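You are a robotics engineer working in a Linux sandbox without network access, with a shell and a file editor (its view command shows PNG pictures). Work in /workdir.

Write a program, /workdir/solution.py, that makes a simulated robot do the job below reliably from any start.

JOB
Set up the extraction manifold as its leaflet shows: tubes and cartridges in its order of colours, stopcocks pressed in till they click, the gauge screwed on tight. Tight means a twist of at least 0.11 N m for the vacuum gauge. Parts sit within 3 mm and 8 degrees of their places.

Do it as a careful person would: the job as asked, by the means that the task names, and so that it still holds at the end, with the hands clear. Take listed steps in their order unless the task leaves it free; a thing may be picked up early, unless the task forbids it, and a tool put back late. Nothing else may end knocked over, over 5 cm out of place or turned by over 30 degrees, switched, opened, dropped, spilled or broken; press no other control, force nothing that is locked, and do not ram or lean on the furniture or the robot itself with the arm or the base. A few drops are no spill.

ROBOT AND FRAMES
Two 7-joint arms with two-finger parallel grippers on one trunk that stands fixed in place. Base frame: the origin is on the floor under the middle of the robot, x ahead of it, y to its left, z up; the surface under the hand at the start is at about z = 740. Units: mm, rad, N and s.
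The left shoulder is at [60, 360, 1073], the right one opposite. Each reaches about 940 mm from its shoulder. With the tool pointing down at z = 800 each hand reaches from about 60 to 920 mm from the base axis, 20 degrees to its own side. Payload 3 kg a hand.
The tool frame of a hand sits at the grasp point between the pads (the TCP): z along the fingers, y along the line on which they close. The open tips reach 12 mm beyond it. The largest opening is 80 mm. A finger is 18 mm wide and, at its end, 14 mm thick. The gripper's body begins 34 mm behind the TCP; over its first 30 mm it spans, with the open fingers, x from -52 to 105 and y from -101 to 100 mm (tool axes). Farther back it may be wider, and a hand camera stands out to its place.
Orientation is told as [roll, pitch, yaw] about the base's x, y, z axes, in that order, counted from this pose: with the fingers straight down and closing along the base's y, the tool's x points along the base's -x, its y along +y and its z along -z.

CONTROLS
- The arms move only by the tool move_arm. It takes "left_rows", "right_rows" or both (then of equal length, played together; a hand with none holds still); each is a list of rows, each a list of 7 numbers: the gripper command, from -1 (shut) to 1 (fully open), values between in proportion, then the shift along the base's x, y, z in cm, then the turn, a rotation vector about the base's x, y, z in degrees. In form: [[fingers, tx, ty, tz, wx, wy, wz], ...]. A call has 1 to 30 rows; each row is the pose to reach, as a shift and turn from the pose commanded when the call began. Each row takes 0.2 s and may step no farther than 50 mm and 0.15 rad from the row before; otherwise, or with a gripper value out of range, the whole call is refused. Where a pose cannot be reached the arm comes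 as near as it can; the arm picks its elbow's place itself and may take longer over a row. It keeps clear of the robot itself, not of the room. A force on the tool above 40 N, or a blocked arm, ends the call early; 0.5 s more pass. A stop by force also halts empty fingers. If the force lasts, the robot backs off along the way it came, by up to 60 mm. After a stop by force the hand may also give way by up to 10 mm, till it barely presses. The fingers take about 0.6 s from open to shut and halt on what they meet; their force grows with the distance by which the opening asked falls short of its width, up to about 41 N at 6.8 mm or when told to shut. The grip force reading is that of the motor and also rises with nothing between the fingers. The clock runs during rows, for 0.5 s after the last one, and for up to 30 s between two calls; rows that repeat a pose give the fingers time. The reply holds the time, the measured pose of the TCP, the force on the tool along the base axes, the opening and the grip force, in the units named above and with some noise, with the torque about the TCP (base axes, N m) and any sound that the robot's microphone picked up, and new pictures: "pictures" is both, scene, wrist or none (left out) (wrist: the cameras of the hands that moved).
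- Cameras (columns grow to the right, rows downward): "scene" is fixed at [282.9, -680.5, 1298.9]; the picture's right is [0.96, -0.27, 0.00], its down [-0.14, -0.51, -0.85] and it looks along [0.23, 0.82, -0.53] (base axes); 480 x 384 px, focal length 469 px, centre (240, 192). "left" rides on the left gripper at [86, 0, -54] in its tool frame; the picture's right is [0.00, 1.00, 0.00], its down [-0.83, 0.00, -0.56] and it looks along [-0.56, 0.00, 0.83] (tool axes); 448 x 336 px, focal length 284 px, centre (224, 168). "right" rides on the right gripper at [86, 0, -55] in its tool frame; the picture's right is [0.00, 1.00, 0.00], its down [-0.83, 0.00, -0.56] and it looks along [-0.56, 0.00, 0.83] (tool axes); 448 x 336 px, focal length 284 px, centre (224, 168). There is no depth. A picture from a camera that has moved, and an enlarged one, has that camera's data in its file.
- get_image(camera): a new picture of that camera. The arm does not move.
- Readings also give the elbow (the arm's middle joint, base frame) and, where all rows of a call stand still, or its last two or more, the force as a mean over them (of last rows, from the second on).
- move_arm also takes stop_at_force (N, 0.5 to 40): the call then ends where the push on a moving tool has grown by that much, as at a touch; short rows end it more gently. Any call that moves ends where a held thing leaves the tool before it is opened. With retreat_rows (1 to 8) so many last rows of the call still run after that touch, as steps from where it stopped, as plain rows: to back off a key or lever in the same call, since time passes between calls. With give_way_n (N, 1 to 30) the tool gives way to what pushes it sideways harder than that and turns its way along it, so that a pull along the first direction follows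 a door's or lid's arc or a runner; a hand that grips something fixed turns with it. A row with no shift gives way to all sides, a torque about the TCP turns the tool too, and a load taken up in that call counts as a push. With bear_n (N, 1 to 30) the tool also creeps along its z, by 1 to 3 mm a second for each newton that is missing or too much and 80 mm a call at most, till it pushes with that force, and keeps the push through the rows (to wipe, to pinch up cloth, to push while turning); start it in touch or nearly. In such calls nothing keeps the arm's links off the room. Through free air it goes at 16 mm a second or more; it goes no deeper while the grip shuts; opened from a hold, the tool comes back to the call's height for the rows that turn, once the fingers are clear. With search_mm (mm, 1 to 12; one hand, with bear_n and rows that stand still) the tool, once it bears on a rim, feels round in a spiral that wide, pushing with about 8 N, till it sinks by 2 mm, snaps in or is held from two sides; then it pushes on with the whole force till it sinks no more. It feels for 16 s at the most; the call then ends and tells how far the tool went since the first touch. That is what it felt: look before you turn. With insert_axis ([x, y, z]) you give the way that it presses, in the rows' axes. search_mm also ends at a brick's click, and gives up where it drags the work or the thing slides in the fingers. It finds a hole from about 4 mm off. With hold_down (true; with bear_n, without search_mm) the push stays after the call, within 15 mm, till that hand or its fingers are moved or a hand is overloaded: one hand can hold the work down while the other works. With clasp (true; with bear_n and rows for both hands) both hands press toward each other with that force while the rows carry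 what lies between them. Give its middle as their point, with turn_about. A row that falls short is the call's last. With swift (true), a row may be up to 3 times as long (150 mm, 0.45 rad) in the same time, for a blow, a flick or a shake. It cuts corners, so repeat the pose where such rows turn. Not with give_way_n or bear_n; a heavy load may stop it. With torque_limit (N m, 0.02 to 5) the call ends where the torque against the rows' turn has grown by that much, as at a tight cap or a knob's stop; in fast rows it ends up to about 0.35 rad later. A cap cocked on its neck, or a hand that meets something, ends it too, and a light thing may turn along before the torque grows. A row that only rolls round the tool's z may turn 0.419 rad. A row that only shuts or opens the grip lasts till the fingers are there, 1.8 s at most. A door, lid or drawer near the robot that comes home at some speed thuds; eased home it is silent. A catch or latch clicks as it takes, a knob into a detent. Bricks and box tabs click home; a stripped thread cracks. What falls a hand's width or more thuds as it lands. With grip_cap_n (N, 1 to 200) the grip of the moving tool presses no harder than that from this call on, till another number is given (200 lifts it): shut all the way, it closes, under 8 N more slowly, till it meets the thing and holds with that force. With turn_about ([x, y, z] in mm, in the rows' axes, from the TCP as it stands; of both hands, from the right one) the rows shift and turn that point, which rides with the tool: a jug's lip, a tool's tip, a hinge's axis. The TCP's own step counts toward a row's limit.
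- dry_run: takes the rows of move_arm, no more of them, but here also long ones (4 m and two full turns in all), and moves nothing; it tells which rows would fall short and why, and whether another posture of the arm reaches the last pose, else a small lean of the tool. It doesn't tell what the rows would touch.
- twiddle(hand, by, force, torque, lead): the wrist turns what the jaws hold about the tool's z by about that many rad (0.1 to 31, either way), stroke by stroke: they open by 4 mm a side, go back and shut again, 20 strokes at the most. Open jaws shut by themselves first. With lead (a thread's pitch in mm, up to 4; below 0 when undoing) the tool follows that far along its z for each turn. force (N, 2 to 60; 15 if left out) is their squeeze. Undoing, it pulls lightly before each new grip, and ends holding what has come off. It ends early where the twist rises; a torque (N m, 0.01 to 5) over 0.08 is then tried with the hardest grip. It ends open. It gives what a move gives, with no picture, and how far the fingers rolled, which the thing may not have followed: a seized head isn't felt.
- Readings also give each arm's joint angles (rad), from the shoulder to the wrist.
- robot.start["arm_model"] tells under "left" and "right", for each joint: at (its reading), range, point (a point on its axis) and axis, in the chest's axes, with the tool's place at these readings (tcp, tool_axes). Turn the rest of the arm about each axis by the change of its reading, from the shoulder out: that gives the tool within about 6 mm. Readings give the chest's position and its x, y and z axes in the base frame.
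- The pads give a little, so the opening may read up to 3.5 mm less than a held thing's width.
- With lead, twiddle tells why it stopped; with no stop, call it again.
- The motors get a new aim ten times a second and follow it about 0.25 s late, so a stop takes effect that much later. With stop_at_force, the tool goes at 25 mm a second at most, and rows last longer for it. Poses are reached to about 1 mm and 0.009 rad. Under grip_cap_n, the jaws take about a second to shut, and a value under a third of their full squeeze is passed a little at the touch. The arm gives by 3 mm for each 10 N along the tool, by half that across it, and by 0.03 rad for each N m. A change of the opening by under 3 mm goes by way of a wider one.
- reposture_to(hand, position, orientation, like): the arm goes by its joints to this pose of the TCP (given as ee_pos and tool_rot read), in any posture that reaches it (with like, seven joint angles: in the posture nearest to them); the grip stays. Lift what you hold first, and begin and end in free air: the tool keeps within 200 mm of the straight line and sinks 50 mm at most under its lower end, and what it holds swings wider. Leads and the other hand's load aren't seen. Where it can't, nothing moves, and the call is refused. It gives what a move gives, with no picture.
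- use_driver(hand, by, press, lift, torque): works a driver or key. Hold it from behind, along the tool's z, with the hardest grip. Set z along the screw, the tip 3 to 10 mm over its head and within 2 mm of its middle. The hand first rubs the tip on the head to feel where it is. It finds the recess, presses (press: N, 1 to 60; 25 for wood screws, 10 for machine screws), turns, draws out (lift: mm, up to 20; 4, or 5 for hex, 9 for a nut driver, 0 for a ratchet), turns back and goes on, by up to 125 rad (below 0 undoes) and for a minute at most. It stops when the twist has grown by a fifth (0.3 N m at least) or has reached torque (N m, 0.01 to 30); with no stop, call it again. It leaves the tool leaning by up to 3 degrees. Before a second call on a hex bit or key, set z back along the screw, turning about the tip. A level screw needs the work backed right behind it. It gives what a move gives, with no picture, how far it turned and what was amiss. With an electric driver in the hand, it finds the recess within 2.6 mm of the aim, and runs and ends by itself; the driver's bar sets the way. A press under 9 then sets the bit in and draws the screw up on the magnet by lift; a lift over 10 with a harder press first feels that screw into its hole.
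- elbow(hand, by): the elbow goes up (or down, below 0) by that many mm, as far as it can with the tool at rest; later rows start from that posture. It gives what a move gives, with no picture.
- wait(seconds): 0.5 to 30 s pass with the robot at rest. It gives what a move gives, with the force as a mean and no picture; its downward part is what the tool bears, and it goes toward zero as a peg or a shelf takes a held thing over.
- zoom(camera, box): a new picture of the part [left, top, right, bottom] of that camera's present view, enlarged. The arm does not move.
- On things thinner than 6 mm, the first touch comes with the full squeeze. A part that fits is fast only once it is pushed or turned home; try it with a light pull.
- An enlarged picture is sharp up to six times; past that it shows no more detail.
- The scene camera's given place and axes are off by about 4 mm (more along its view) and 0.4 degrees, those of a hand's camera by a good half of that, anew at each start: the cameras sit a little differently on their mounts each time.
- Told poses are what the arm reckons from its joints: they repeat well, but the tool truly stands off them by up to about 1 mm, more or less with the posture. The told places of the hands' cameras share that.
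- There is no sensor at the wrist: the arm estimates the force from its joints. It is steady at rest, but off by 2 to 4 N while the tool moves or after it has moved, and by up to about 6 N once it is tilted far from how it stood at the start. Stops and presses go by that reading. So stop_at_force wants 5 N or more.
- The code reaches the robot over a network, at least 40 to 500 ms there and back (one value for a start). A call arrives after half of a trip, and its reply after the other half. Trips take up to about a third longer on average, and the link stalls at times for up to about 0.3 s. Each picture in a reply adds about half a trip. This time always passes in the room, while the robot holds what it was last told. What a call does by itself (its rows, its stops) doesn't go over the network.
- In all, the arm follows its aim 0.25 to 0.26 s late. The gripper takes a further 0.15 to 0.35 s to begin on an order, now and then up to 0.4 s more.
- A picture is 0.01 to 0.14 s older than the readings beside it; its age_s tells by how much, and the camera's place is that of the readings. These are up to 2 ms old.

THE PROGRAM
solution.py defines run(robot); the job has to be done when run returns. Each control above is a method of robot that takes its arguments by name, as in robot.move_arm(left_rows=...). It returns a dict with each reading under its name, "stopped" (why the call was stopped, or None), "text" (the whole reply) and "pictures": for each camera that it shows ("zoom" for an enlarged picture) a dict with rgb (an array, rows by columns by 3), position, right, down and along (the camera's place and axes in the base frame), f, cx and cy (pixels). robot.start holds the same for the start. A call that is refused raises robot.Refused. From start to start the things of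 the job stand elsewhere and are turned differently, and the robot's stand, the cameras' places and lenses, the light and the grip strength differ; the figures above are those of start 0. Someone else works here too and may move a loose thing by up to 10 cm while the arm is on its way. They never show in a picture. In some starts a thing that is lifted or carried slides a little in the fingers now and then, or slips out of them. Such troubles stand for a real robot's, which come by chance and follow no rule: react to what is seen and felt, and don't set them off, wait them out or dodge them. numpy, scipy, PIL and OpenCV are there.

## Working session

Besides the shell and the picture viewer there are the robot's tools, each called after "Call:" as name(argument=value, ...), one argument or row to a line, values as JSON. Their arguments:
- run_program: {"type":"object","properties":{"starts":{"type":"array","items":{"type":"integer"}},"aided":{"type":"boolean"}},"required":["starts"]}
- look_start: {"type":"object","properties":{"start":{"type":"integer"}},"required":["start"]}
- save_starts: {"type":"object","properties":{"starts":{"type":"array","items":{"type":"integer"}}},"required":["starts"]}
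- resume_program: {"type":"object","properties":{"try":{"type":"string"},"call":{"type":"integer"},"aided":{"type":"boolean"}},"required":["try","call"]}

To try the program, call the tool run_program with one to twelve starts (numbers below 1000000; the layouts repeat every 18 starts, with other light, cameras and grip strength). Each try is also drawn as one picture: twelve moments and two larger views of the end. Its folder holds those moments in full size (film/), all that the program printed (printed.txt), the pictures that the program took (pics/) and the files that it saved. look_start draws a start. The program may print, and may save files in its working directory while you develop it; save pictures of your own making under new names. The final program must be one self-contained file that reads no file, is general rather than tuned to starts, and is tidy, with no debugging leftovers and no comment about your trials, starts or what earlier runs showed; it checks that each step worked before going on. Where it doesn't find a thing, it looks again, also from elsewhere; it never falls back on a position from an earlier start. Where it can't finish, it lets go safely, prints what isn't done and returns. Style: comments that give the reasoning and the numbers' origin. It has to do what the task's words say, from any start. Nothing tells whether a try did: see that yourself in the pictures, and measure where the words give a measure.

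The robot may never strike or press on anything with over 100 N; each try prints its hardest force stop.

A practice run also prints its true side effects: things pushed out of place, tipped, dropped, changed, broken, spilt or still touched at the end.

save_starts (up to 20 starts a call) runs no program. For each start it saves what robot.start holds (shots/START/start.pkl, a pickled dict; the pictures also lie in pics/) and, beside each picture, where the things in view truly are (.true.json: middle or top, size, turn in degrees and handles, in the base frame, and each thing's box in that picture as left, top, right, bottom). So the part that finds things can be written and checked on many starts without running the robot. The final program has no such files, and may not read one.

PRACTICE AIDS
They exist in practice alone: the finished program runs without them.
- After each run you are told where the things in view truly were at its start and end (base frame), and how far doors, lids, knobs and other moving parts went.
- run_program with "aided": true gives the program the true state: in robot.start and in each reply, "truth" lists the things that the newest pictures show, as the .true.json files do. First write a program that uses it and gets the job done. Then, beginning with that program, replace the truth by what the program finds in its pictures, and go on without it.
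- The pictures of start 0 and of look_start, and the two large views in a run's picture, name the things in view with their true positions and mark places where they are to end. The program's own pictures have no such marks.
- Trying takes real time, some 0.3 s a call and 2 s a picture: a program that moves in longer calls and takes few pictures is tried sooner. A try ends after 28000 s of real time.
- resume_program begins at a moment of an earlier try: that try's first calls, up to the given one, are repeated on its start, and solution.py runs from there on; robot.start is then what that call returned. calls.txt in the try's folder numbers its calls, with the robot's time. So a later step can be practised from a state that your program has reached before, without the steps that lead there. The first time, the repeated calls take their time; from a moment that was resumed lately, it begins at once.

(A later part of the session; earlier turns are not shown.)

```bash
cd /workdir && ls runs/020_start2 | head -20; awk '/STEP plug_cartridge/{p=1} p' runs/020_start2/log.txt | grep -v 'measure\|locate' | cut -c1-200 | head -120
```

```text
calls.txt
film
film.png
log.txt
pics
printed.txt
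solution.py
state0026.pkl
state0045.pkl
state0063.pkl
state0080.pkl
state0097.pkl
state0205.pkl
state0224.pkl
state0257.pkl
state0293.pkl
state0326.pkl
state0373.pkl
state0408.pkl
state0463.pkl
[374 735s] STEP plug_cartridge yellow None state373 cpu 117 pics 88
[374 735s] PICK yellow cartridge
[378 749s]   grasp yellow cartridge right cost 3.0 toolz [ 0.26 -0.46 -0.85] w 26 axis [-0.72 -0.   -0.69] at [32.1  0.  43.8]
[383 758s]   holds right p[ 347.3 -103.2  813.4] z[ 0.26 -0.45 -0.85] F[-2.1, 1.0, -1.9] gap 13.9 gf 30.7
[384 758s]   grip yellow cartridge [0.46, 0.45] slid [ 0.5 -0.1 -0.6] [ 0.  1. -0.] at [ 358. -122.  800.] tilt 79 ERR [ 0.1  1.3 -1.9] ttilt 84
[386 764s]   grip yellow cartridge [0.45, 0.46] slid [0. 0. 0.] [-0. -0.  0.] at [557. 141. 968.] tilt 0 ERR [-0.2  3.   0.8] ttilt 5
[388 767s]      ! move_arm ["stopped in row 7 (right hand): the force on the tool changed by as much as was asked; the commanded pose now lies on the row's line, as far along as t"]
[388 767s]   lower yellow cartridge off [ 0.2  0.3 12.2] right p[557.7 132.6 978.5] z[-0.13  0.72 -0.68] F[-1.7, -3.4, -4.2] gap 13.9 gf 31.0
[390 768s]   grip yellow cartridge [0.47, 0.62] slid [ 2.8 -0.1 -2.1] [-0.  7.  0.] at [556. 137. 959.] tilt 8 ERR [ 0.4 -1.6 -0.4] ttilt 5
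[392 771s]      ! move_arm ["stopped in row 9 (right hand): the force on the tool changed by as much as was asked; the commanded pose now lies on the row's line, as far along as t"]
[392 771s]   lower yellow cartridge off [ 0.6 -0.  11.6] right p[557.7 133.3 977.6] z[-0.13  0.81 -0.58] F[-1.4, -2.5, -1.6] gap 13.9 gf 30.7
[395 775s]      ! move_arm ["stopped in row 8 (right hand): the force on the tool changed by as much as was asked; the commanded pose now lies on the row's line, as far along as t"]
[395 775s]   lower yellow cartridge off [ 0.2 -0.3 11.6] right p[560.3 132.9 977.6] z[-0.13  0.81 -0.58] F[-2.1, -1.3, -1.3] gap 13.9 gf 31.1
[398 779s]      ! move_arm ["stopped in row 8 (right hand): the force on the tool changed by as much as was asked; the commanded pose now lies on the row's line, as far along as t"]
[398 779s]   lower yellow cartridge off [ 0.6  0.3 11.4] right p[554.7 133.7 977.4] z[-0.13  0.81 -0.58] F[-1.6, -3.3, -2.4] gap 13.9 gf 30.5
[400 780s]   grip yellow cartridge [0.57, 0.51] slid [-0.8  0.   0.5] [-0. -2.  0.] at [553. 142. 959.] tilt 1 ERR [ 0.4 -0.5  0.2] ttilt 2
[402 783s]      ! move_arm ["stopped in row 8 (right hand): the force on the tool changed by as much as was asked; the commanded pose now lies on the row's line, as far along as t"]
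[402 783s]   lower yellow cartridge off [ 0.5 -0.1 11.8] right p[559.  135.3 977.7] z[-0.13  0.79 -0.6 ] F[-1.3, -1.7, -0.8] gap 13.9 gf 31.1
[405 788s]   lower yellow cartridge off [ 0.3 -0.4  1.8] right p[555.8 129.8 967.7] z[-0.13  0.79 -0.6 ] F[-1.8, -2.5, 2.5] gap 13.9 gf 31.3
[409 792s] STEP plug_cartridge green None state408 cpu 123 pics 94
[409 792s] SHIFT green cartridge
[409 792s] PICK green cartridge
[412 805s]   grasp green cartridge right cost 3.0 toolz [ 0.03 -0.   -1.  ] w 26 axis [-1.    0.    0.01] at [23.1  0.   6.6]
[417 814s]   holds right p[454.6 221.2 806.8] z[ 0.03  0.   -1.  ] F[-1.3, -0.3, -1.1] gap 14.4 gf 31.2
[420 823s]   lower green cartridge off [-0.2  0.4  0.3] right p[448.6 275.3 764. ] z[-0.01  0.03 -1.  ] F[-1.0, -1.7, 0.1] gap 14.4 gf 30.8
[426 836s] PICK green cartridge
[428 841s]   grasp green cartridge left cost 2.4 toolz [-0.05 -0.61 -0.79] w 26 axis [-0.77 -0.   -0.64] at [34.7  0.  41.6]
[433 850s]   holds left p[451.3 305.8 809.7] z[-0.05 -0.61 -0.79] F[-1.3, 0.6, -3.0] gap 13.9 gf 31.1
[434 850s]   grip green cartridge [0.7, 0.5] slid [ 0.1 -0.1  0.1] [ 0.  1. -0.] at [449. 282. 799.] tilt 88 ERR [ 0.4  0.8 -0.3] ttilt 88
[438 862s]   grip green cartridge [0.57, 0.57] slid [ 0.  0. -0.] [ 0.  0. -0.] at [556.  79. 968.] tilt 0 ERR [ 0.6  0.5 -0.1] ttilt 0
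[440 866s]      ! move_arm ["stopped in row 6 (left hand): the force on the tool changed by as much as was asked; the commanded pose now lies on the row's line, as far along as th"]
[440 866s]   lower green cartridge off [ 0.1  0.1 11.3] left p[565.6  83.4 978.4] z[-0.7  -0.35 -0.62] F[-2.5, -0.2, -0.2] gap 13.9 gf 30.7
[442 866s]   grip green cartridge [0.56, 0.56] slid [-0.   0.1 -0. ] [ 0. -0. -0.] at [556.  79. 959.] tilt 1 ERR [ 0.2 -0.3  0.1] ttilt 0
[444 870s]      ! move_arm ["stopped in row 8 (left hand): the force on the tool changed by as much as was asked; the commanded pose now lies on the row's line, as far along as th"]
[444 870s]   lower green cartridge off [-0.2 -0.3 11.1] left p[565.2  82.6 978.3] z[-0.69 -0.35 -0.63] F[-1.9, -1.7, -0.9] gap 13.9 gf 30.7
[447 873s]      ! move_arm ["stopped in row 8 (left hand): the force on the tool changed by as much as was asked; the commanded pose now lies on the row's line, as far along as th"]
[447 873s]   lower green cartridge off [ 0.2 -0.4 11. ] left p[568.4  82.9 978.2] z[-0.69 -0.35 -0.63] F[-0.9, -2.0, -1.3] gap 13.9 gf 31.1
[450 877s]      ! move_arm ["stopped in row 7 (left hand): the force on the tool changed by as much as was asked; the commanded pose now lies on the row's line, as far along as th"]
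[450 877s]   lower green cartridge off [ 0.1  0.4 11.4] left p[562.4  83.7 978.5] z[-0.69 -0.35 -0.63] F[-2.2, 0.1, -1.6] gap 13.9 gf 30.8
[452 878s]   grip green cartridge [0.61, 0.6] slid [ 0.  0. -0.] [-0. -0. -0.] at [553.  79. 959.] tilt 0 ERR [ 0.1  0.1 -0. ] ttilt 0
[454 881s]      ! move_arm ["stopped in row 8 (left hand): the force on the tool changed by as much as was asked; the commanded pose now lies on the row's line, as far along as th"]
[454 881s]   lower green cartridge off [-0.5 -0.  10.5] left p[566.4  85.9 977.7] z[-0.69 -0.35 -0.63] F[-2.4, 1.4, 0.6] gap 13.9 gf 30.9
[457 885s]      ! move_arm ["stopped in row 7 (left hand): the force on the tool changed by as much as was asked; the commanded pose now lies on the row's line, as far along as th"]
[457 885s]   lower green cartridge off [ 0.3 -0.7 11.3] left p[564.1  80.1 978.5] z[-0.69 -0.35 -0.63] F[-1.3, -1.1, 0.2] gap 13.9 gf 31.0
[460 889s]   lower green cartridge off [ 0.1 -0.2  1.1] left p[563.8  85.7 968.3] z[-0.69 -0.35 -0.63] F[-1.9, -0.4, 1.6] gap 13.9 gf 31.2
[464 893s] STEP plug_cartridge red None state463 cpu 136 pics 102
[464 893s] PICK red cartridge
[468 908s]   grasp red cartridge left cost 2.0 toolz [ 0.42 -0.45 -0.79] w 26 axis [-0.77 -0.   -0.64] at [30.5  0.  38.2]
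[473 916s]   holds left p[542.  537.5 802.7] z[ 0.41 -0.45 -0.8 ] F[-0.4, 0.1, -2.0] gap 13.9 gf 31.1
[474 916s]   grip red cartridge [0.7, 0.56] slid [ 0.2  0.  -0.1] [-0. -0.  0.] at [555. 523. 793.] tilt 87 ERR [-0.4  0.5 -1.2] ttilt 88
[478 931s]   grip red cartridge [0.65, 0.38] slid [ 0.4  0.  -0.4] [-0.  0. -0.] at [556. 179. 969.] tilt 0 ERR [-0.2 -0.1  0.5] ttilt 1
[480 934s]      ! move_arm ["stopped in row 7 (left hand): the force on the tool changed by as much as was asked; the commanded pose now lies on the row's line, as far along as th"]
[480 934s]   lower red cartridge off [-0.7  0.4  9.4] left p[562.4 183.7 971.3] z[-0.66 -0.39 -0.64] F[-2.4, -0.4, 0.4] gap 13.9 gf 31.2
[482 935s]   grip red cartridge [0.61, 0.61] slid [-0.2  0.   0.1] [ 0. -0. -0.] at [556. 179. 957.] tilt 0 ERR [-0.3  0.1 -0.1] ttilt 0
[484 938s]      ! move_arm ["stopped in row 8 (left hand): the force on the tool changed by as much as was asked; the commanded pose now lies on the row's line, as far along as th"]
[484 938s]   lower red cartridge off [ 0.2 -0.2  9.6] left p[563.1 183.2 971.5] z[-0.66 -0.39 -0.64] F[-1.9, 0.6, 0.9] gap 13.9 gf 30.6
[487 941s]      ! move_arm ["stopped in row 7 (left hand): the force on the tool changed by as much as was asked; the commanded pose now lies on the row's line, as far along as th"]
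[487 941s]   lower red cartridge off [ 0.1 -0.7 11.5] left p[566.6 182.5 973.4] z[-0.67 -0.39 -0.64] F[-1.0, -0.3, 1.0] gap 13.9 gf 31.2
[490 946s]      ! move_arm ['heard: pop']
[490 946s]   lower red cartridge off [0.7 0.1 1.3] left p[561.  183.3 963.2] z[-0.66 -0.39 -0.64] F[-1.3, 0.8, 2.7] gap 13.9 gf 31.2
[491 947s]      ! move_arm ['heard: snap']
[494 950s] STEP plug_cartridge blue None state493 cpu 140 pics 107
[494 950s] PICK blue cartridge
[497 967s]   grasp blue cartridge left cost 6.9 toolz [ 0.04 -0.61 -0.79] w 26 axis [-0.77 -0.   -0.64] at [30.5  0.  38.2]
[502 977s]   holds left p[629.7 559.5 803.3] z[ 0.04 -0.61 -0.79] F[-3.1, 1.1, -1.9] gap 13.9 gf 31.2
[503 977s]   grip blue cartridge [0.57, 0.43] slid [ 0.3 -0.  -0.1] [-0. -0.  0.] at [631. 541. 793.] tilt 87 ERR [ 0.   0.7 -0.5] ttilt 88
[507 991s]   grip blue cartridge [0.45, 0.48] slid [-1.   0.   0.7] [ 0. -1. -0.] at [554.  41. 969.] tilt 1 ERR [-1.5 -0.2  0.1] ttilt 1
[509 994s]      ! move_arm ["stopped in row 6 (left hand): the force on the tool changed by as much as was asked; the commanded pose now lies on the row's line, as far along as th"]
[509 994s]   lower blue cartridge off [-0.2  0.1 11.4] left p[565.8  41.9 973.7] z[-0.74 -0.02 -0.67] F[-2.6, -1.8, -1.6] gap 13.9 gf 30.7
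[511 995s]   grip blue cartridge [0.46, 0.65] slid [ 1.2  0.1 -0.8] [-0.  1. -0.] at [557.  41. 959.] tilt 2 ERR [-0.1  0.4  0.2] ttilt 2
[513 998s]      ! move_arm ["stopped in row 10 (left hand): the force on the tool changed by as much as was asked; the commanded pose now lies on the row's line, as far along as t"]
[513 998s]   lower blue cartridge off [-0.3 -0.   8.3] left p[565.1  41.9 970.7] z[-0.76 -0.03 -0.65] F[-1.8, -0.1, 0.5] gap 13.9 gf 30.8
[516 1002s]      ! move_arm ["stopped in row 6 (left hand): the force on the tool changed by as much as was asked; the commanded pose now lies on the row's line, as far along as th"]
[516 1002s]   lower blue cartridge off [ 0.3 -0.  11.1] left p[568.5  41.5 973.5] z[-0.76 -0.02 -0.65] F[-2.7, -2.1, -1.2] gap 13.9 gf 31.2
[519 1006s]      ! move_arm ["stopped in row 8 (left hand): the force on the tool changed by as much as was asked; the commanded pose now lies on the row's line, as far along as th"]
[519 1006s]   lower blue cartridge off [ 0.1 -0.5 11.2] left p[562.2  41.  973.6] z[-0.76 -0.02 -0.65] F[-1.6, 0.8, 0.5] gap 13.9 gf 31.3
[521 1006s]   grip blue cartridge [0.63, 0.52] slid [ 0.  0. -0.] [-0.  0.  0.] at [552.  41. 959.] tilt 0 ERR [ 0.4 -0.1  0. ] ttilt 1
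[523 1010s]      ! move_arm ["stopped in row 8 (left hand): the force on the tool changed by as much as was asked; the commanded pose now lies on the row's line, as far along as th"]
[523 1010s]   lower blue cartridge off [-0.  -0.9 10.5] left p[566.5  43.8 972.9] z[-0.76 -0.03 -0.65] F[-2.7, -2.0, 0.8] gap 13.9 gf 31.5
[524 1010s]      ! move_arm ['heard: pop']
[526 1014s]      ! move_arm ['heard: snap', "stopped in row 8 (left hand): the force on the tool changed by as much as was asked; the commanded pose now lies on the row's line, as far along as th"]
[526 1014s]   lower blue cartridge off [-0.4 -0.6 11.1] left p[563.2  38.4 973.5] z[-0.76 -0.02 -0.65] F[-1.6, -1.1, -0.9] gap 13.9 gf 31.3
[529 1017s]      ! move_arm ["stopped in row 8 (left hand): the force on the tool changed by as much as was asked; the commanded pose now lies on the row's line, as far along as th"]
[529 1017s]   lower blue cartridge off [ 0.2 -0.2 11.1] left p[563.8  44.1 973.5] z[-0.76 -0.03 -0.65] F[-2.1, -0.9, 0.4] gap 13.9 gf 31.2
[532 1021s]      ! move_arm ["stopped in row 8 (left hand): the force on the tool changed by as much as was asked; the commanded pose now lies on the row's line, as far along as th"]
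[532 1021s]   lower blue cartridge off [ 0.7  0.1 11. ] left p[567.5  39.1 973.4] z[-0.76 -0.02 -0.65] F[-0.3, -0.1, 0.1] gap 13.9 gf 30.9
[534 1022s]   grip blue cartridge [0.65, 0.54] slid [-0.1 -0.   0.1] [ 0. -0. -0.] at [557.  38. 959.] tilt 1 ERR [ 0.   0.2 -0.5] ttilt 1
[536 1025s]      ! move_arm ["stopped in row 8 (left hand): the force on the tool changed by as much as was asked; the commanded pose now lies on the row's line, as far along as th"]
[536 1025s]   lower blue cartridge off [ 0.2  0.2 10.9] left p[570.1  44.4 973.3] z[-0.76 -0.02 -0.65] F[-1.5, 0.7, 0.1] gap 13.9 gf 31.3
[539 1029s]      ! move_arm ["stopped in row 8 (left hand): the force on the tool changed by as much as was asked; the commanded pose now lies on the row's line, as far along as th"]
[539 1029s]   lower blue cartridge off [ 0.5  0.1 11. ] left p[565.5  46.7 973.5] z[-0.76 -0.02 -0.65] F[-3.4, -1.4, -1.5] gap 13.9 gf 31.4
[542 1033s]      ! move_arm ["stopped in row 8 (left hand): the force on the tool changed by as much as was asked; the commanded pose now lies on the row's line, as far along as th"]
[542 1033s]   lower blue cartridge off [ 0.2 -0.4 10.9] left p[561.1  43.8 973.3] z[-0.76 -0.02 -0.65] F[-2.2, -0.7, 1.2] gap 13.9 gf 31.3
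[545 1037s]      ! move_arm ["stopped in row 8 (left hand): the force on the tool changed by as much as was asked; the commanded pose now lies on the row's line, as far along as th"]
[545 1037s]   lower blue cartridge off [ 0.1 -0.5 11. ] left p[560.6  38.7 973.5] z[-0.76 -0.03 -0.65] F[-2.8, -1.5, -0.1] gap 13.9 gf 31.6
[548 1041s]      ! move_arm ["stopped in row 8 (left hand): the force on the tool changed by as much as was asked; the commanded pose now lies on the row's line, as far along as th"]
[548 1041s]   lower blue cartridge off [-0.1  0.1 11.1] left p[565.1  36.6 973.5] z[-0.76 -0.02 -0.65] F[-2.3, 0.7, -2.1] gap 13.9 gf 30.9
[551 1045s]      ! move_arm ["stopped in row 8 (left hand): the force on the tool changed by as much as was asked; the commanded pose now lies on the row's line, as far along as th"]
[551 1045s]   lower blue cartridge off [-0.3 -0.2 11.2] left p[569.4  39.  973.6] z[-0.76 -0.03 -0.65] F[-1.0, -1.5, 0.6] gap 13.9 gf 31.3
[552 1045s] TROUBLE <run_path>.Trouble: the blue cartridge does not go in
[557 1061s]   lower blue cartridge off [0.1 0.  0.7] left p[629.7 560.2 760.5] z[ 0.04 -0.61 -0.79] F[-0.6, -0.3, -0.9] gap 13.9 gf 30.9
[560 1065s] PICK blue cartridge
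[562 1072s]   grasp blue cartridge left cost 5.7 toolz [ 0.05 -0.68 -0.73] w 26 axis [-0.7  -0.   -0.71] at [31.6  0.  45.6]
[567 1082s]   holds left p[628.1 565.7 804.8] z[ 0.05 -0.68 -0.73] F[-2.0, 0.1, -0.5] gap 13.9 gf 31.0
[568 1082s]   grip blue cartridge [0.63, 0.59] slid [-0.4  0.2  0.7] [-0. -1.  0.] at [630. 540. 794.] tilt 87 ERR [-0.1  0.5 -1.2] ttilt 88
[573 1100s]   grip blue cartridge [0.55, 0.58] slid [-0.6 -0.2  0.3] [-0. -2.  0.] at [556.  42. 968.] tilt 2 ERR [-0.3  1.  -0.2] ttilt 1
[575 1103s]      ! move_arm ["stopped in row 7 (left hand): the force on the tool changed by as much as was asked; the commanded pose now lies on the row's line, as far along as th"]
[575 1103s]   lower blue cartridge off [-0.1 -0.  10.9] left p[560.4  32.9 979.8] z[-0.34  0.57 -0.75] F[-2.2, -2.5, -0.3] gap 13.9 gf 30.9
[577 1104s]   grip blue cartridge [0.63, 0.62] slid [ 0.8  0.  -0.5] [-0.  2.  0.] at [556.  41. 958.] tilt 2 ERR [-0.2 -0.2 -0.8] ttilt 3
[579 1108s]   lower blue cartridge off [0.2 0.1 1.2] left p[560.2  33.3 970. ] z[-0.35  0.59 -0.73] F[-2.6, -1.4, -1.4] gap 13.9 gf 30.9
[587 1126s] STEP set_gauge state586 cpu 161 pics 119
[587 1126s] PICK gauge
[591 1143s]   grasp gauge right cost 3.0 toolz [ 0. -0. -1.] w 50 axis [ 0. -0. -1.] at [ 0. -0. 33.]
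[596 1151s]   holds right p[335.1 186.5 818.5] z[-0. -0. -1.] F[-1.0, -0.9, -3.2] gap 38.9 gf 30.4
[597 1151s]   grip gauge [0.98, 0.99] slid [ 0.  -0.1  0.2] [0. 0. 0.] at [335. 187. 801.] tilt 0 ERR [-0.1  0.5  0.4] ttilt 0
[599 1156s]   grip gauge [0.97, 0.97] slid [-0.1 -0.   0. ] [ 0.  0. -0.] at [557. -32. 859.] tilt 0 ERR [0.1 0.6 0.8] ttilt 0
[601 1160s]      ! move_arm ["stopped in row 8 (right hand): the force on the tool changed by as much as was asked; the commanded pose now lies on the row's line, as far along as t"]
[601 1160s]   lower gauge off [-0.1 -0.4  3.8] right p[556.6 -33.3 855.9] z[-0.  0. -1.] F[-0.3, -2.3, -1.3] gap 38.9 gf 31.0
[605 1163s] STEP tighten_gauge state604 cpu 164 pics 123
[609 1176s]      ! twiddle ['fingers rolled: 0.698', 'strokes: 1']
```

```bash
cd /workdir && grep 'STEP\|measure stopcock\|measure lid\|lower stopcock\|heard\|measure .* cartridge' runs/020_start2/log.txt | awk '/STEP close_lid/{p=1} p' | cut -c1-190 | head -90
```

```text
[206 423s] STEP close_lid state205 cpu 83 pics 54
[210 436s]   measure lid [0.74] moved [-1.3  0.3  1.3] [-0. -0.  0.] at [586. 338. 769.] tilt 0 ERR [0.5 0.2 2. ] ttilt 0 dyaw 0.0
[225 458s]   measure lid [0.95] moved [ 0.3 -0.2  0.3] [ 0. -0. -0.] at [556. 110. 895.] tilt 0 ERR [1.2 0.3 2.1] ttilt 0 dyaw 0.3
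[225 458s] STEP press_stopcock 29.0 state224 cpu 85 pics 58
[228 470s]   measure stopcock [0.57] moved [-0.8  0.3  0.2] [-2. -3.  0.] at [412.  -8. 752.] tilt 91 ERR [-0.3 -0.2  0.2] ttilt 90
[239 489s]   lower stopcock off [-0.4  0.  -0.3] left p[557.7 190.2 914.8] z[-0.16 -0.85 -0.51] F[-1.7, 1.3, 0.4] gap 12.9 gf 30.9
[244 498s]   measure stopcock [0.56] moved [-0.3 -0.2 -0. ] [-0. -0.  0.] at [551. 179. 900.] tilt 0 ERR [ 0.6  0.1 -0.1] ttilt 0
[254 512s]      ! move_arm ['heard: snap']
[254 512s]   lower stopcock off [-0.1 -0.5  2.2] left p[555.9 139.1 914.5] z[-0.    0.01 -1.  ] F[-2.8, 0.5, 5.3] gap 13.4 gf 31.5
[258 516s]   measure stopcock [0.58] moved [-0.   1.6 -0. ] [ 0. -0.  2.] at [551. 141. 899.] tilt 0 ERR [ 0.   1.7 -0. ] ttilt 0
[258 516s] STEP press_stopcock -29.0 state257 cpu 91 pics 65
[262 530s]   measure stopcock [0.48] moved [-0.8 -1.2 -0.2] [ 1. -3.  1.] at [ 443. -293.  746.] tilt 90 ERR [ 0.3 -0.2 -0.4] ttilt 90
[273 548s]   lower stopcock off [-0.5  0.4 -0. ] right p[558.6  34.  918.3] z[-0.31  0.9  -0.32] F[-1.1, -4.7, -1.6] gap 13.0 gf 30.4
[279 560s]   measure stopcock [0.57] moved [-0.6  0.3  0. ] [ 0. -0. -2.] at [560.  44. 900.] tilt 0 ERR [0.4 1.  0.3] ttilt 0
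[290 579s]      ! move_arm ['heard: snap']
[290 579s]   lower stopcock off [-0.1  0.1  2.8] right p[556.3  81.  915.4] z[ 0.   -0.01 -1.  ] F[-4.1, -0.4, 3.9] gap 13.4 gf 30.8
[294 583s]   measure stopcock [0.37] moved [-0.2 -3.  -0. ] [-0. -0. -4.] at [551.  79. 899.] tilt 0 ERR [ 0.2 -1.3  0.1] ttilt 0
[294 583s] STEP press_stopcock 69.0 state293 cpu 98 pics 72
[297 596s]   measure stopcock [0.56] moved [-1.1 -0.7  0.7] [-1. -2.  0.] at [ 364. -203.  752.] tilt 90 ERR [0.4 0.6 0.5] ttilt 90
[308 615s]   lower stopcock off [ 0.2 -0.   0.1] left p[560.2 191.1 915.4] z[-0.32 -0.93 -0.19] F[-1.5, 2.8, 0.4] gap 12.3 gf 31.0
[313 624s]   measure stopcock [0.54] moved [ 0.3 -0.9 -0. ] [-0. -0. -1.] at [551. 178. 900.] tilt 0 ERR [ 0.1 -0.5 -0.1] ttilt 0
[323 640s]      ! move_arm ['heard: snap']
[323 640s]   lower stopcock off [ 0.2 -0.3  2.7] left p[556.1 179.4 914.1] z[-0.    0.01 -1.  ] F[-1.3, -1.8, 4.2] gap 13.3 gf 31.3
[327 645s]   measure stopcock [0.56] moved [-0.1 -0.7 -0. ] [-0.  0.  0.] at [551. 179. 899.] tilt 0 ERR [-0.3 -1.4 -0.1] ttilt 0
[327 645s] STEP press_stopcock -69.0 state326 cpu 103 pics 79
[329 654s]   measure stopcock [0.53] moved [-0.5 -1.1 -0.1] [-0.  0. -0.] at [320.  15. 745.] tilt 89 ERR [ 0.5 -0.3 -0.6] ttilt 90
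[336 670s]   lower stopcock off [-0.1  0.3 -0.5] left p[410.7 -10.9 763.5] z[-0.01  0.43 -0.9 ] F[-0.8, -1.6, 0.2] gap 29.3 gf 30.8
[343 683s]   measure stopcock [0.54] moved [0.4 0.7 0.5] [2. 1. 0.] at [413. -11. 752.] tilt 91 ERR [ 0.  -0.5  0.3] ttilt 90
[354 703s]   lower stopcock off [0.5 0.4 0.5] left p[564.5  34.2 917.8] z[-0.49  0.48 -0.72] F[-1.8, 1.7, 1.2] gap 12.5 gf 31.0
[360 715s]   measure stopcock [0.55] moved [ 0.   0.2 -0.1] [-0. -0. -1.] at [552.  39. 900.] tilt 0 ERR [0.2 0.1 0.2] ttilt 0
[370 731s]      ! move_arm ['heard: snap']
[370 731s]   lower stopcock off [-0.9 -0.5  2.3] left p[555.8  40.8 914.9] z[-0.01  0.02 -1.  ] F[-4.3, -0.3, 5.3] gap 13.4 gf 30.8
[374 735s]   measure stopcock [0.6] moved [-1.  -0.1 -0. ] [ 0. -0.  2.] at [551.  41. 899.] tilt 0 ERR [-0.5  0.   0.3] ttilt 0
[374 735s] STEP plug_cartridge yellow None state373 cpu 117 pics 88
[378 749s]   measure yellow cartridge [0.28] moved [ 2.4  1.3 -1.8] [ 7. -1.  1.] at [ 358. -121.  754.] tilt 78 ERR [-0.7  0.8 -1.8] ttilt 85
[409 792s]   measure yellow cartridge [0.71] moved [-1.  -2.8 -1.1] [ 0.  0. -0.] at [555. 138. 945.] tilt 0 ERR [ 0.1 -0.7  0.6] ttilt 0
[409 792s] STEP plug_cartridge green None state408 cpu 123 pics 94
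[412 805s]   measure green cartridge [0.66] moved [-1.1  4.5  0.6] [-0.  1.  1.] at [462. 221. 755.] tilt 89 ERR [-0.2 -0.2  0.1] ttilt 88
[428 841s]   measure green cartridge [0.68] moved [-2.9  0.6 -0.3] [-0.  0. -3.] at [450. 282. 754.] tilt 88 ERR [ 0.8  0.7 -0.8] ttilt 88
[464 893s]   measure green cartridge [0.5] moved [-0.   3.2 -1.6] [-0.  0. -0.] at [556.  82. 944.] tilt 0 ERR [1.2 0.6 0.3] ttilt 0
[464 893s] STEP plug_cartridge red None state463 cpu 136 pics 102
[468 908s]   measure red cartridge [0.62] moved [-0.2  0.9 -0.4] [-0. -0.  0.] at [554. 524. 748.] tilt 88 ERR [-0.6  1.2 -1. ] ttilt 88
[490 946s]      ! move_arm ['heard: pop']
[491 947s]      ! move_arm ['heard: snap']
[494 950s]   measure red cartridge [0.65] moved [-1.   0.3 -1.2] [ 0.  0. -0.] at [555. 179. 944.] tilt 0 ERR [0.8 0.1 0.4] ttilt 0
[494 950s] STEP plug_cartridge blue None state493 cpu 140 pics 107
[497 967s]   measure blue cartridge [0.67] moved [-0.  -0.2 -0.3] [-0. -0. -0.] at [631. 541. 748.] tilt 88 ERR [ 0.2  0.4 -1. ] ttilt 88
[524 1010s]      ! move_arm ['heard: pop']
[526 1014s]      ! move_arm ['heard: snap', "stopped in row 8 (left hand): the force on the tool changed by as much as was asked; the commanded pose now lies on the row's line, as far along 
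[562 1072s]   measure blue cartridge [0.62] moved [ 0.2  0.1 -0.3] [-0. -0.  0.] at [631. 541. 749.] tilt 88 ERR [0.1 0.3 0.5] ttilt 88
[583 1113s]   measure blue cartridge [0.38] moved [ 3.  -4.3 -0.9] [0. 0. 1.] at [559.  37. 945.] tilt 0 ERR [ 2.5 -4.   1. ] ttilt 0
[587 1126s]   measure blue cartridge [0.6] moved [-2.5  3.9 -0.2] [ 0. -0.  3.] at [556.  41. 945.] tilt 0 ERR [-0.  -0.2  0.8] ttilt 0
[587 1126s] STEP set_gauge state586 cpu 161 pics 119
[605 1163s] STEP tighten_gauge state604 cpu 164 pics 123
```

```bash
cd /workdir; ls runs/020_start2/pics | head -8; ls runs/020_start2/pics | wc -l; ls runs/020_start2/*.pkl | wc -l
```

```text
000_left.json
000_left.png
000_right.json
000_right.png
000_scene.json
000_scene.png
002_left.json
002_left.png
252
130
```

```bash
cd /workdir && grep -n 'TROUBLE\|STEP' runs/020_start12/log.txt | cut -c1-150; echo; grep -B7 -A3 'TROUBLE.*slipped' runs/020_start12/log.txt | cut -c1-220
```

```text
13:[25 61s] STEP sink_carrier state24 cpu 26 pics 15
23:[45 100s] STEP stand_tube red 69.0 state44 cpu 28 pics 20
32:[63 135s] STEP stand_tube yellow 29.0 state62 cpu 30 pics 24
41:[80 163s] STEP stand_tube green -29.0 state79 cpu 31 pics 28
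50:[99 203s] STEP stand_tube blue -69.0 state98 cpu 32 pics 32
59:[116 231s] STEP move_tank state115 cpu 44 pics 36
66:[130 264s] STEP free None state129 cpu 46 pics 38
74:[145 301s] STEP free red state144 cpu 52 pics 40
82:[160 333s] STEP move_tank state159 cpu 60 pics 42
90:[177 370s] STEP close_lid state176 cpu 62 pics 45
99:[196 404s] STEP press_stopcock 29.0 state195 cpu 64 pics 49
125:[244 489s] STEP press_stopcock -29.0 state243 cpu 70 pics 58
145:[283 565s] STEP press_stopcock 69.0 state282 cpu 76 pics 66
169:[332 665s] STEP press_stopcock -69.0 state331 cpu 91 pics 75
176:[341 702s] TROUBLE <run_path>.Trouble: the yellow cartridge slipped out of the fingers
221:[412 824s] TROUBLE <run_path>.Trouble: the stopcock does not go in
243:[459 924s] STEP plug_cartridge yellow None state458 cpu 119 pics 92
253:[479 963s] STEP plug_cartridge green None state478 cpu 125 pics 98
262:[497 1002s] STEP plug_cartridge red None state496 cpu 133 pics 102
269:[507 1032s] TROUBLE <run_path>.Trouble: the red cartridge slipped out of the fingers
291:[545 1096s] STEP plug_cartridge blue None state544 cpu 153 pics 112
314:[583 1158s] STEP set_gauge state582 cpu 157 pics 118
319:[590 1179s] TROUBLE <run_path>.Trouble: the gauge slipped out of the fingers
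330:[609 1216s] STEP tighten_gauge state608 cpu 169 pics 124

[332 665s] STEP press_stopcock -69.0 state331 cpu 91 pics 75
[332 665s] SHIFT yellow cartridge
[332 665s] PICK yellow cartridge
[335 683s]   measure yellow cartridge [0.68] moved [-1.9  1.3  0.7] [-0.  1.  0.] at [ 453. -397.  749.] tilt 88 ERR [-0.7 -0.3  0. ] ttilt 88
[335 683s]   grasp yellow cartridge right cost 2.4 toolz [-0.36 -0.08 -0.93] w 26 axis [-0.92 -0.   -0.4 ] at [26.2  0.  21.4]
[340 697s]   holds right p[ 455.4 -396.8  803.6] z[-0.36 -0.08 -0.93] F[-0.4, -0.7, 0.6] gap 13.9 gf 42.1
[341 702s]      ! move_arm ['stopped in row 16 (right hand): the held thing left the tool; the commanded pose is now the measured one']
[341 702s] TROUBLE <run_path>.Trouble: the yellow cartridge slipped out of the fingers
[342 703s] SHIFT stopcock
[342 703s] PICK stopcock
[344 712s]   measure stopcock [0.47] moved [-1.4  2.3  0.1] [-1.  0.  0.] at [ 510. -372.  746.] tilt 90 ERR [-0.4  1.3  0.2] ttilt 90
--
[497 1002s] STEP plug_cartridge red None state496 cpu 133 pics 102
[497 1002s] PICK red cartridge
[500 1017s]   measure red cartridge [0.66] moved [ 0.4 -0.4 -0.1] [0. 0. 0.] at [ 679. -487.  749.] tilt 88 ERR [-0.1  0.5 -0.5] ttilt 88
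[500 1017s]   grasp red cartridge right cost 4.9 toolz [-0.02  0.69 -0.72] w 26 axis [-0.7   0.   -0.71] at [31.6  0.  45.6]
[505 1029s]   holds right p[ 678.7 -513.1  803.7] z[-0.02  0.69 -0.72] F[1.5, 1.1, 0.0] gap 13.9 gf 42.8
[506 1029s]   grip red cartridge [0.5, 0.51] slid [-1.5  0.   0.3] [ 0. -2. -0.] at [ 678. -488.  792.] tilt 86 ERR [-0.1 -0.4 -0.9] ttilt 88
[507 1032s]      ! move_arm ['stopped in row 13 (right hand): the held thing left the tool; the commanded pose is now the measured one']
[507 1032s] TROUBLE <run_path>.Trouble: the red cartridge slipped out of the fingers
[511 1037s]   locate red cartridge [0.67, 0.55] p [ 623. -416.  747.] at [ 609. -398.  749.] tilt 88 ERR [-0.9 -0.1 -0.1] ttilt 88
[511 1037s] PICK red cartridge
[513 1047s]   measure red cartridge [0.62] moved [ 1.  -0.4 -0.3] [ 0.  0. -0.] at [ 610. -399.  748.] tilt 88 ERR [-0.  -0.6 -0.6] ttilt 88
--
[579 1152s]   lower blue cartridge off [ 0.1 -0.   1.6] right p[608.5 -75.5 962.6] z[ 0.03  0.76 -0.65] F[3.3, 0.9, 4.8] gap 14.6 gf 41.8
[583 1158s]   measure blue cartridge [0.57] moved [-1.4  2.2 -1.2] [ 0.  0. -0.] at [609. -66. 944.] tilt 0 ERR [ 0.1 -0.3  0.4] ttilt 0
[583 1158s] STEP set_gauge state582 cpu 157 pics 118
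[583 1158s] PICK gauge
[585 1168s]   measure gauge [0.79] moved [0.9 1.2 0.2] [-0.  0. -0.] at [430. 170. 762.] tilt 0 ERR [ 0.7  0.3 -0.1] ttilt 0
[585 1168s]   grasp gauge right cost 2.7 toolz [-0. -0. -1.] w 50 axis [ 0. -0. -1.] at [ 0. -0. 33.]
[590 1179s]      ! move_arm ['stopped in row 4 (right hand): the held thing left the tool; the commanded pose is now the measured one']
[590 1179s] TROUBLE <run_path>.Trouble: the gauge slipped out of the fingers
[593 1183s]   measure gauge [0.85] moved [-0.6  1.9  0. ] [ 0. -0. -0.] at [430. 171. 762.] tilt 0 ERR [0.9 0.3 0. ] ttilt 0
[593 1183s] PICK gauge
[595 1192s]   measure gauge [0.91] moved [-0.1 -0.7  0.1] [-0.  0. -0.] at [430. 171. 762.] tilt 0 ERR [ 0.8 -0.4  0.1] ttilt 0
```

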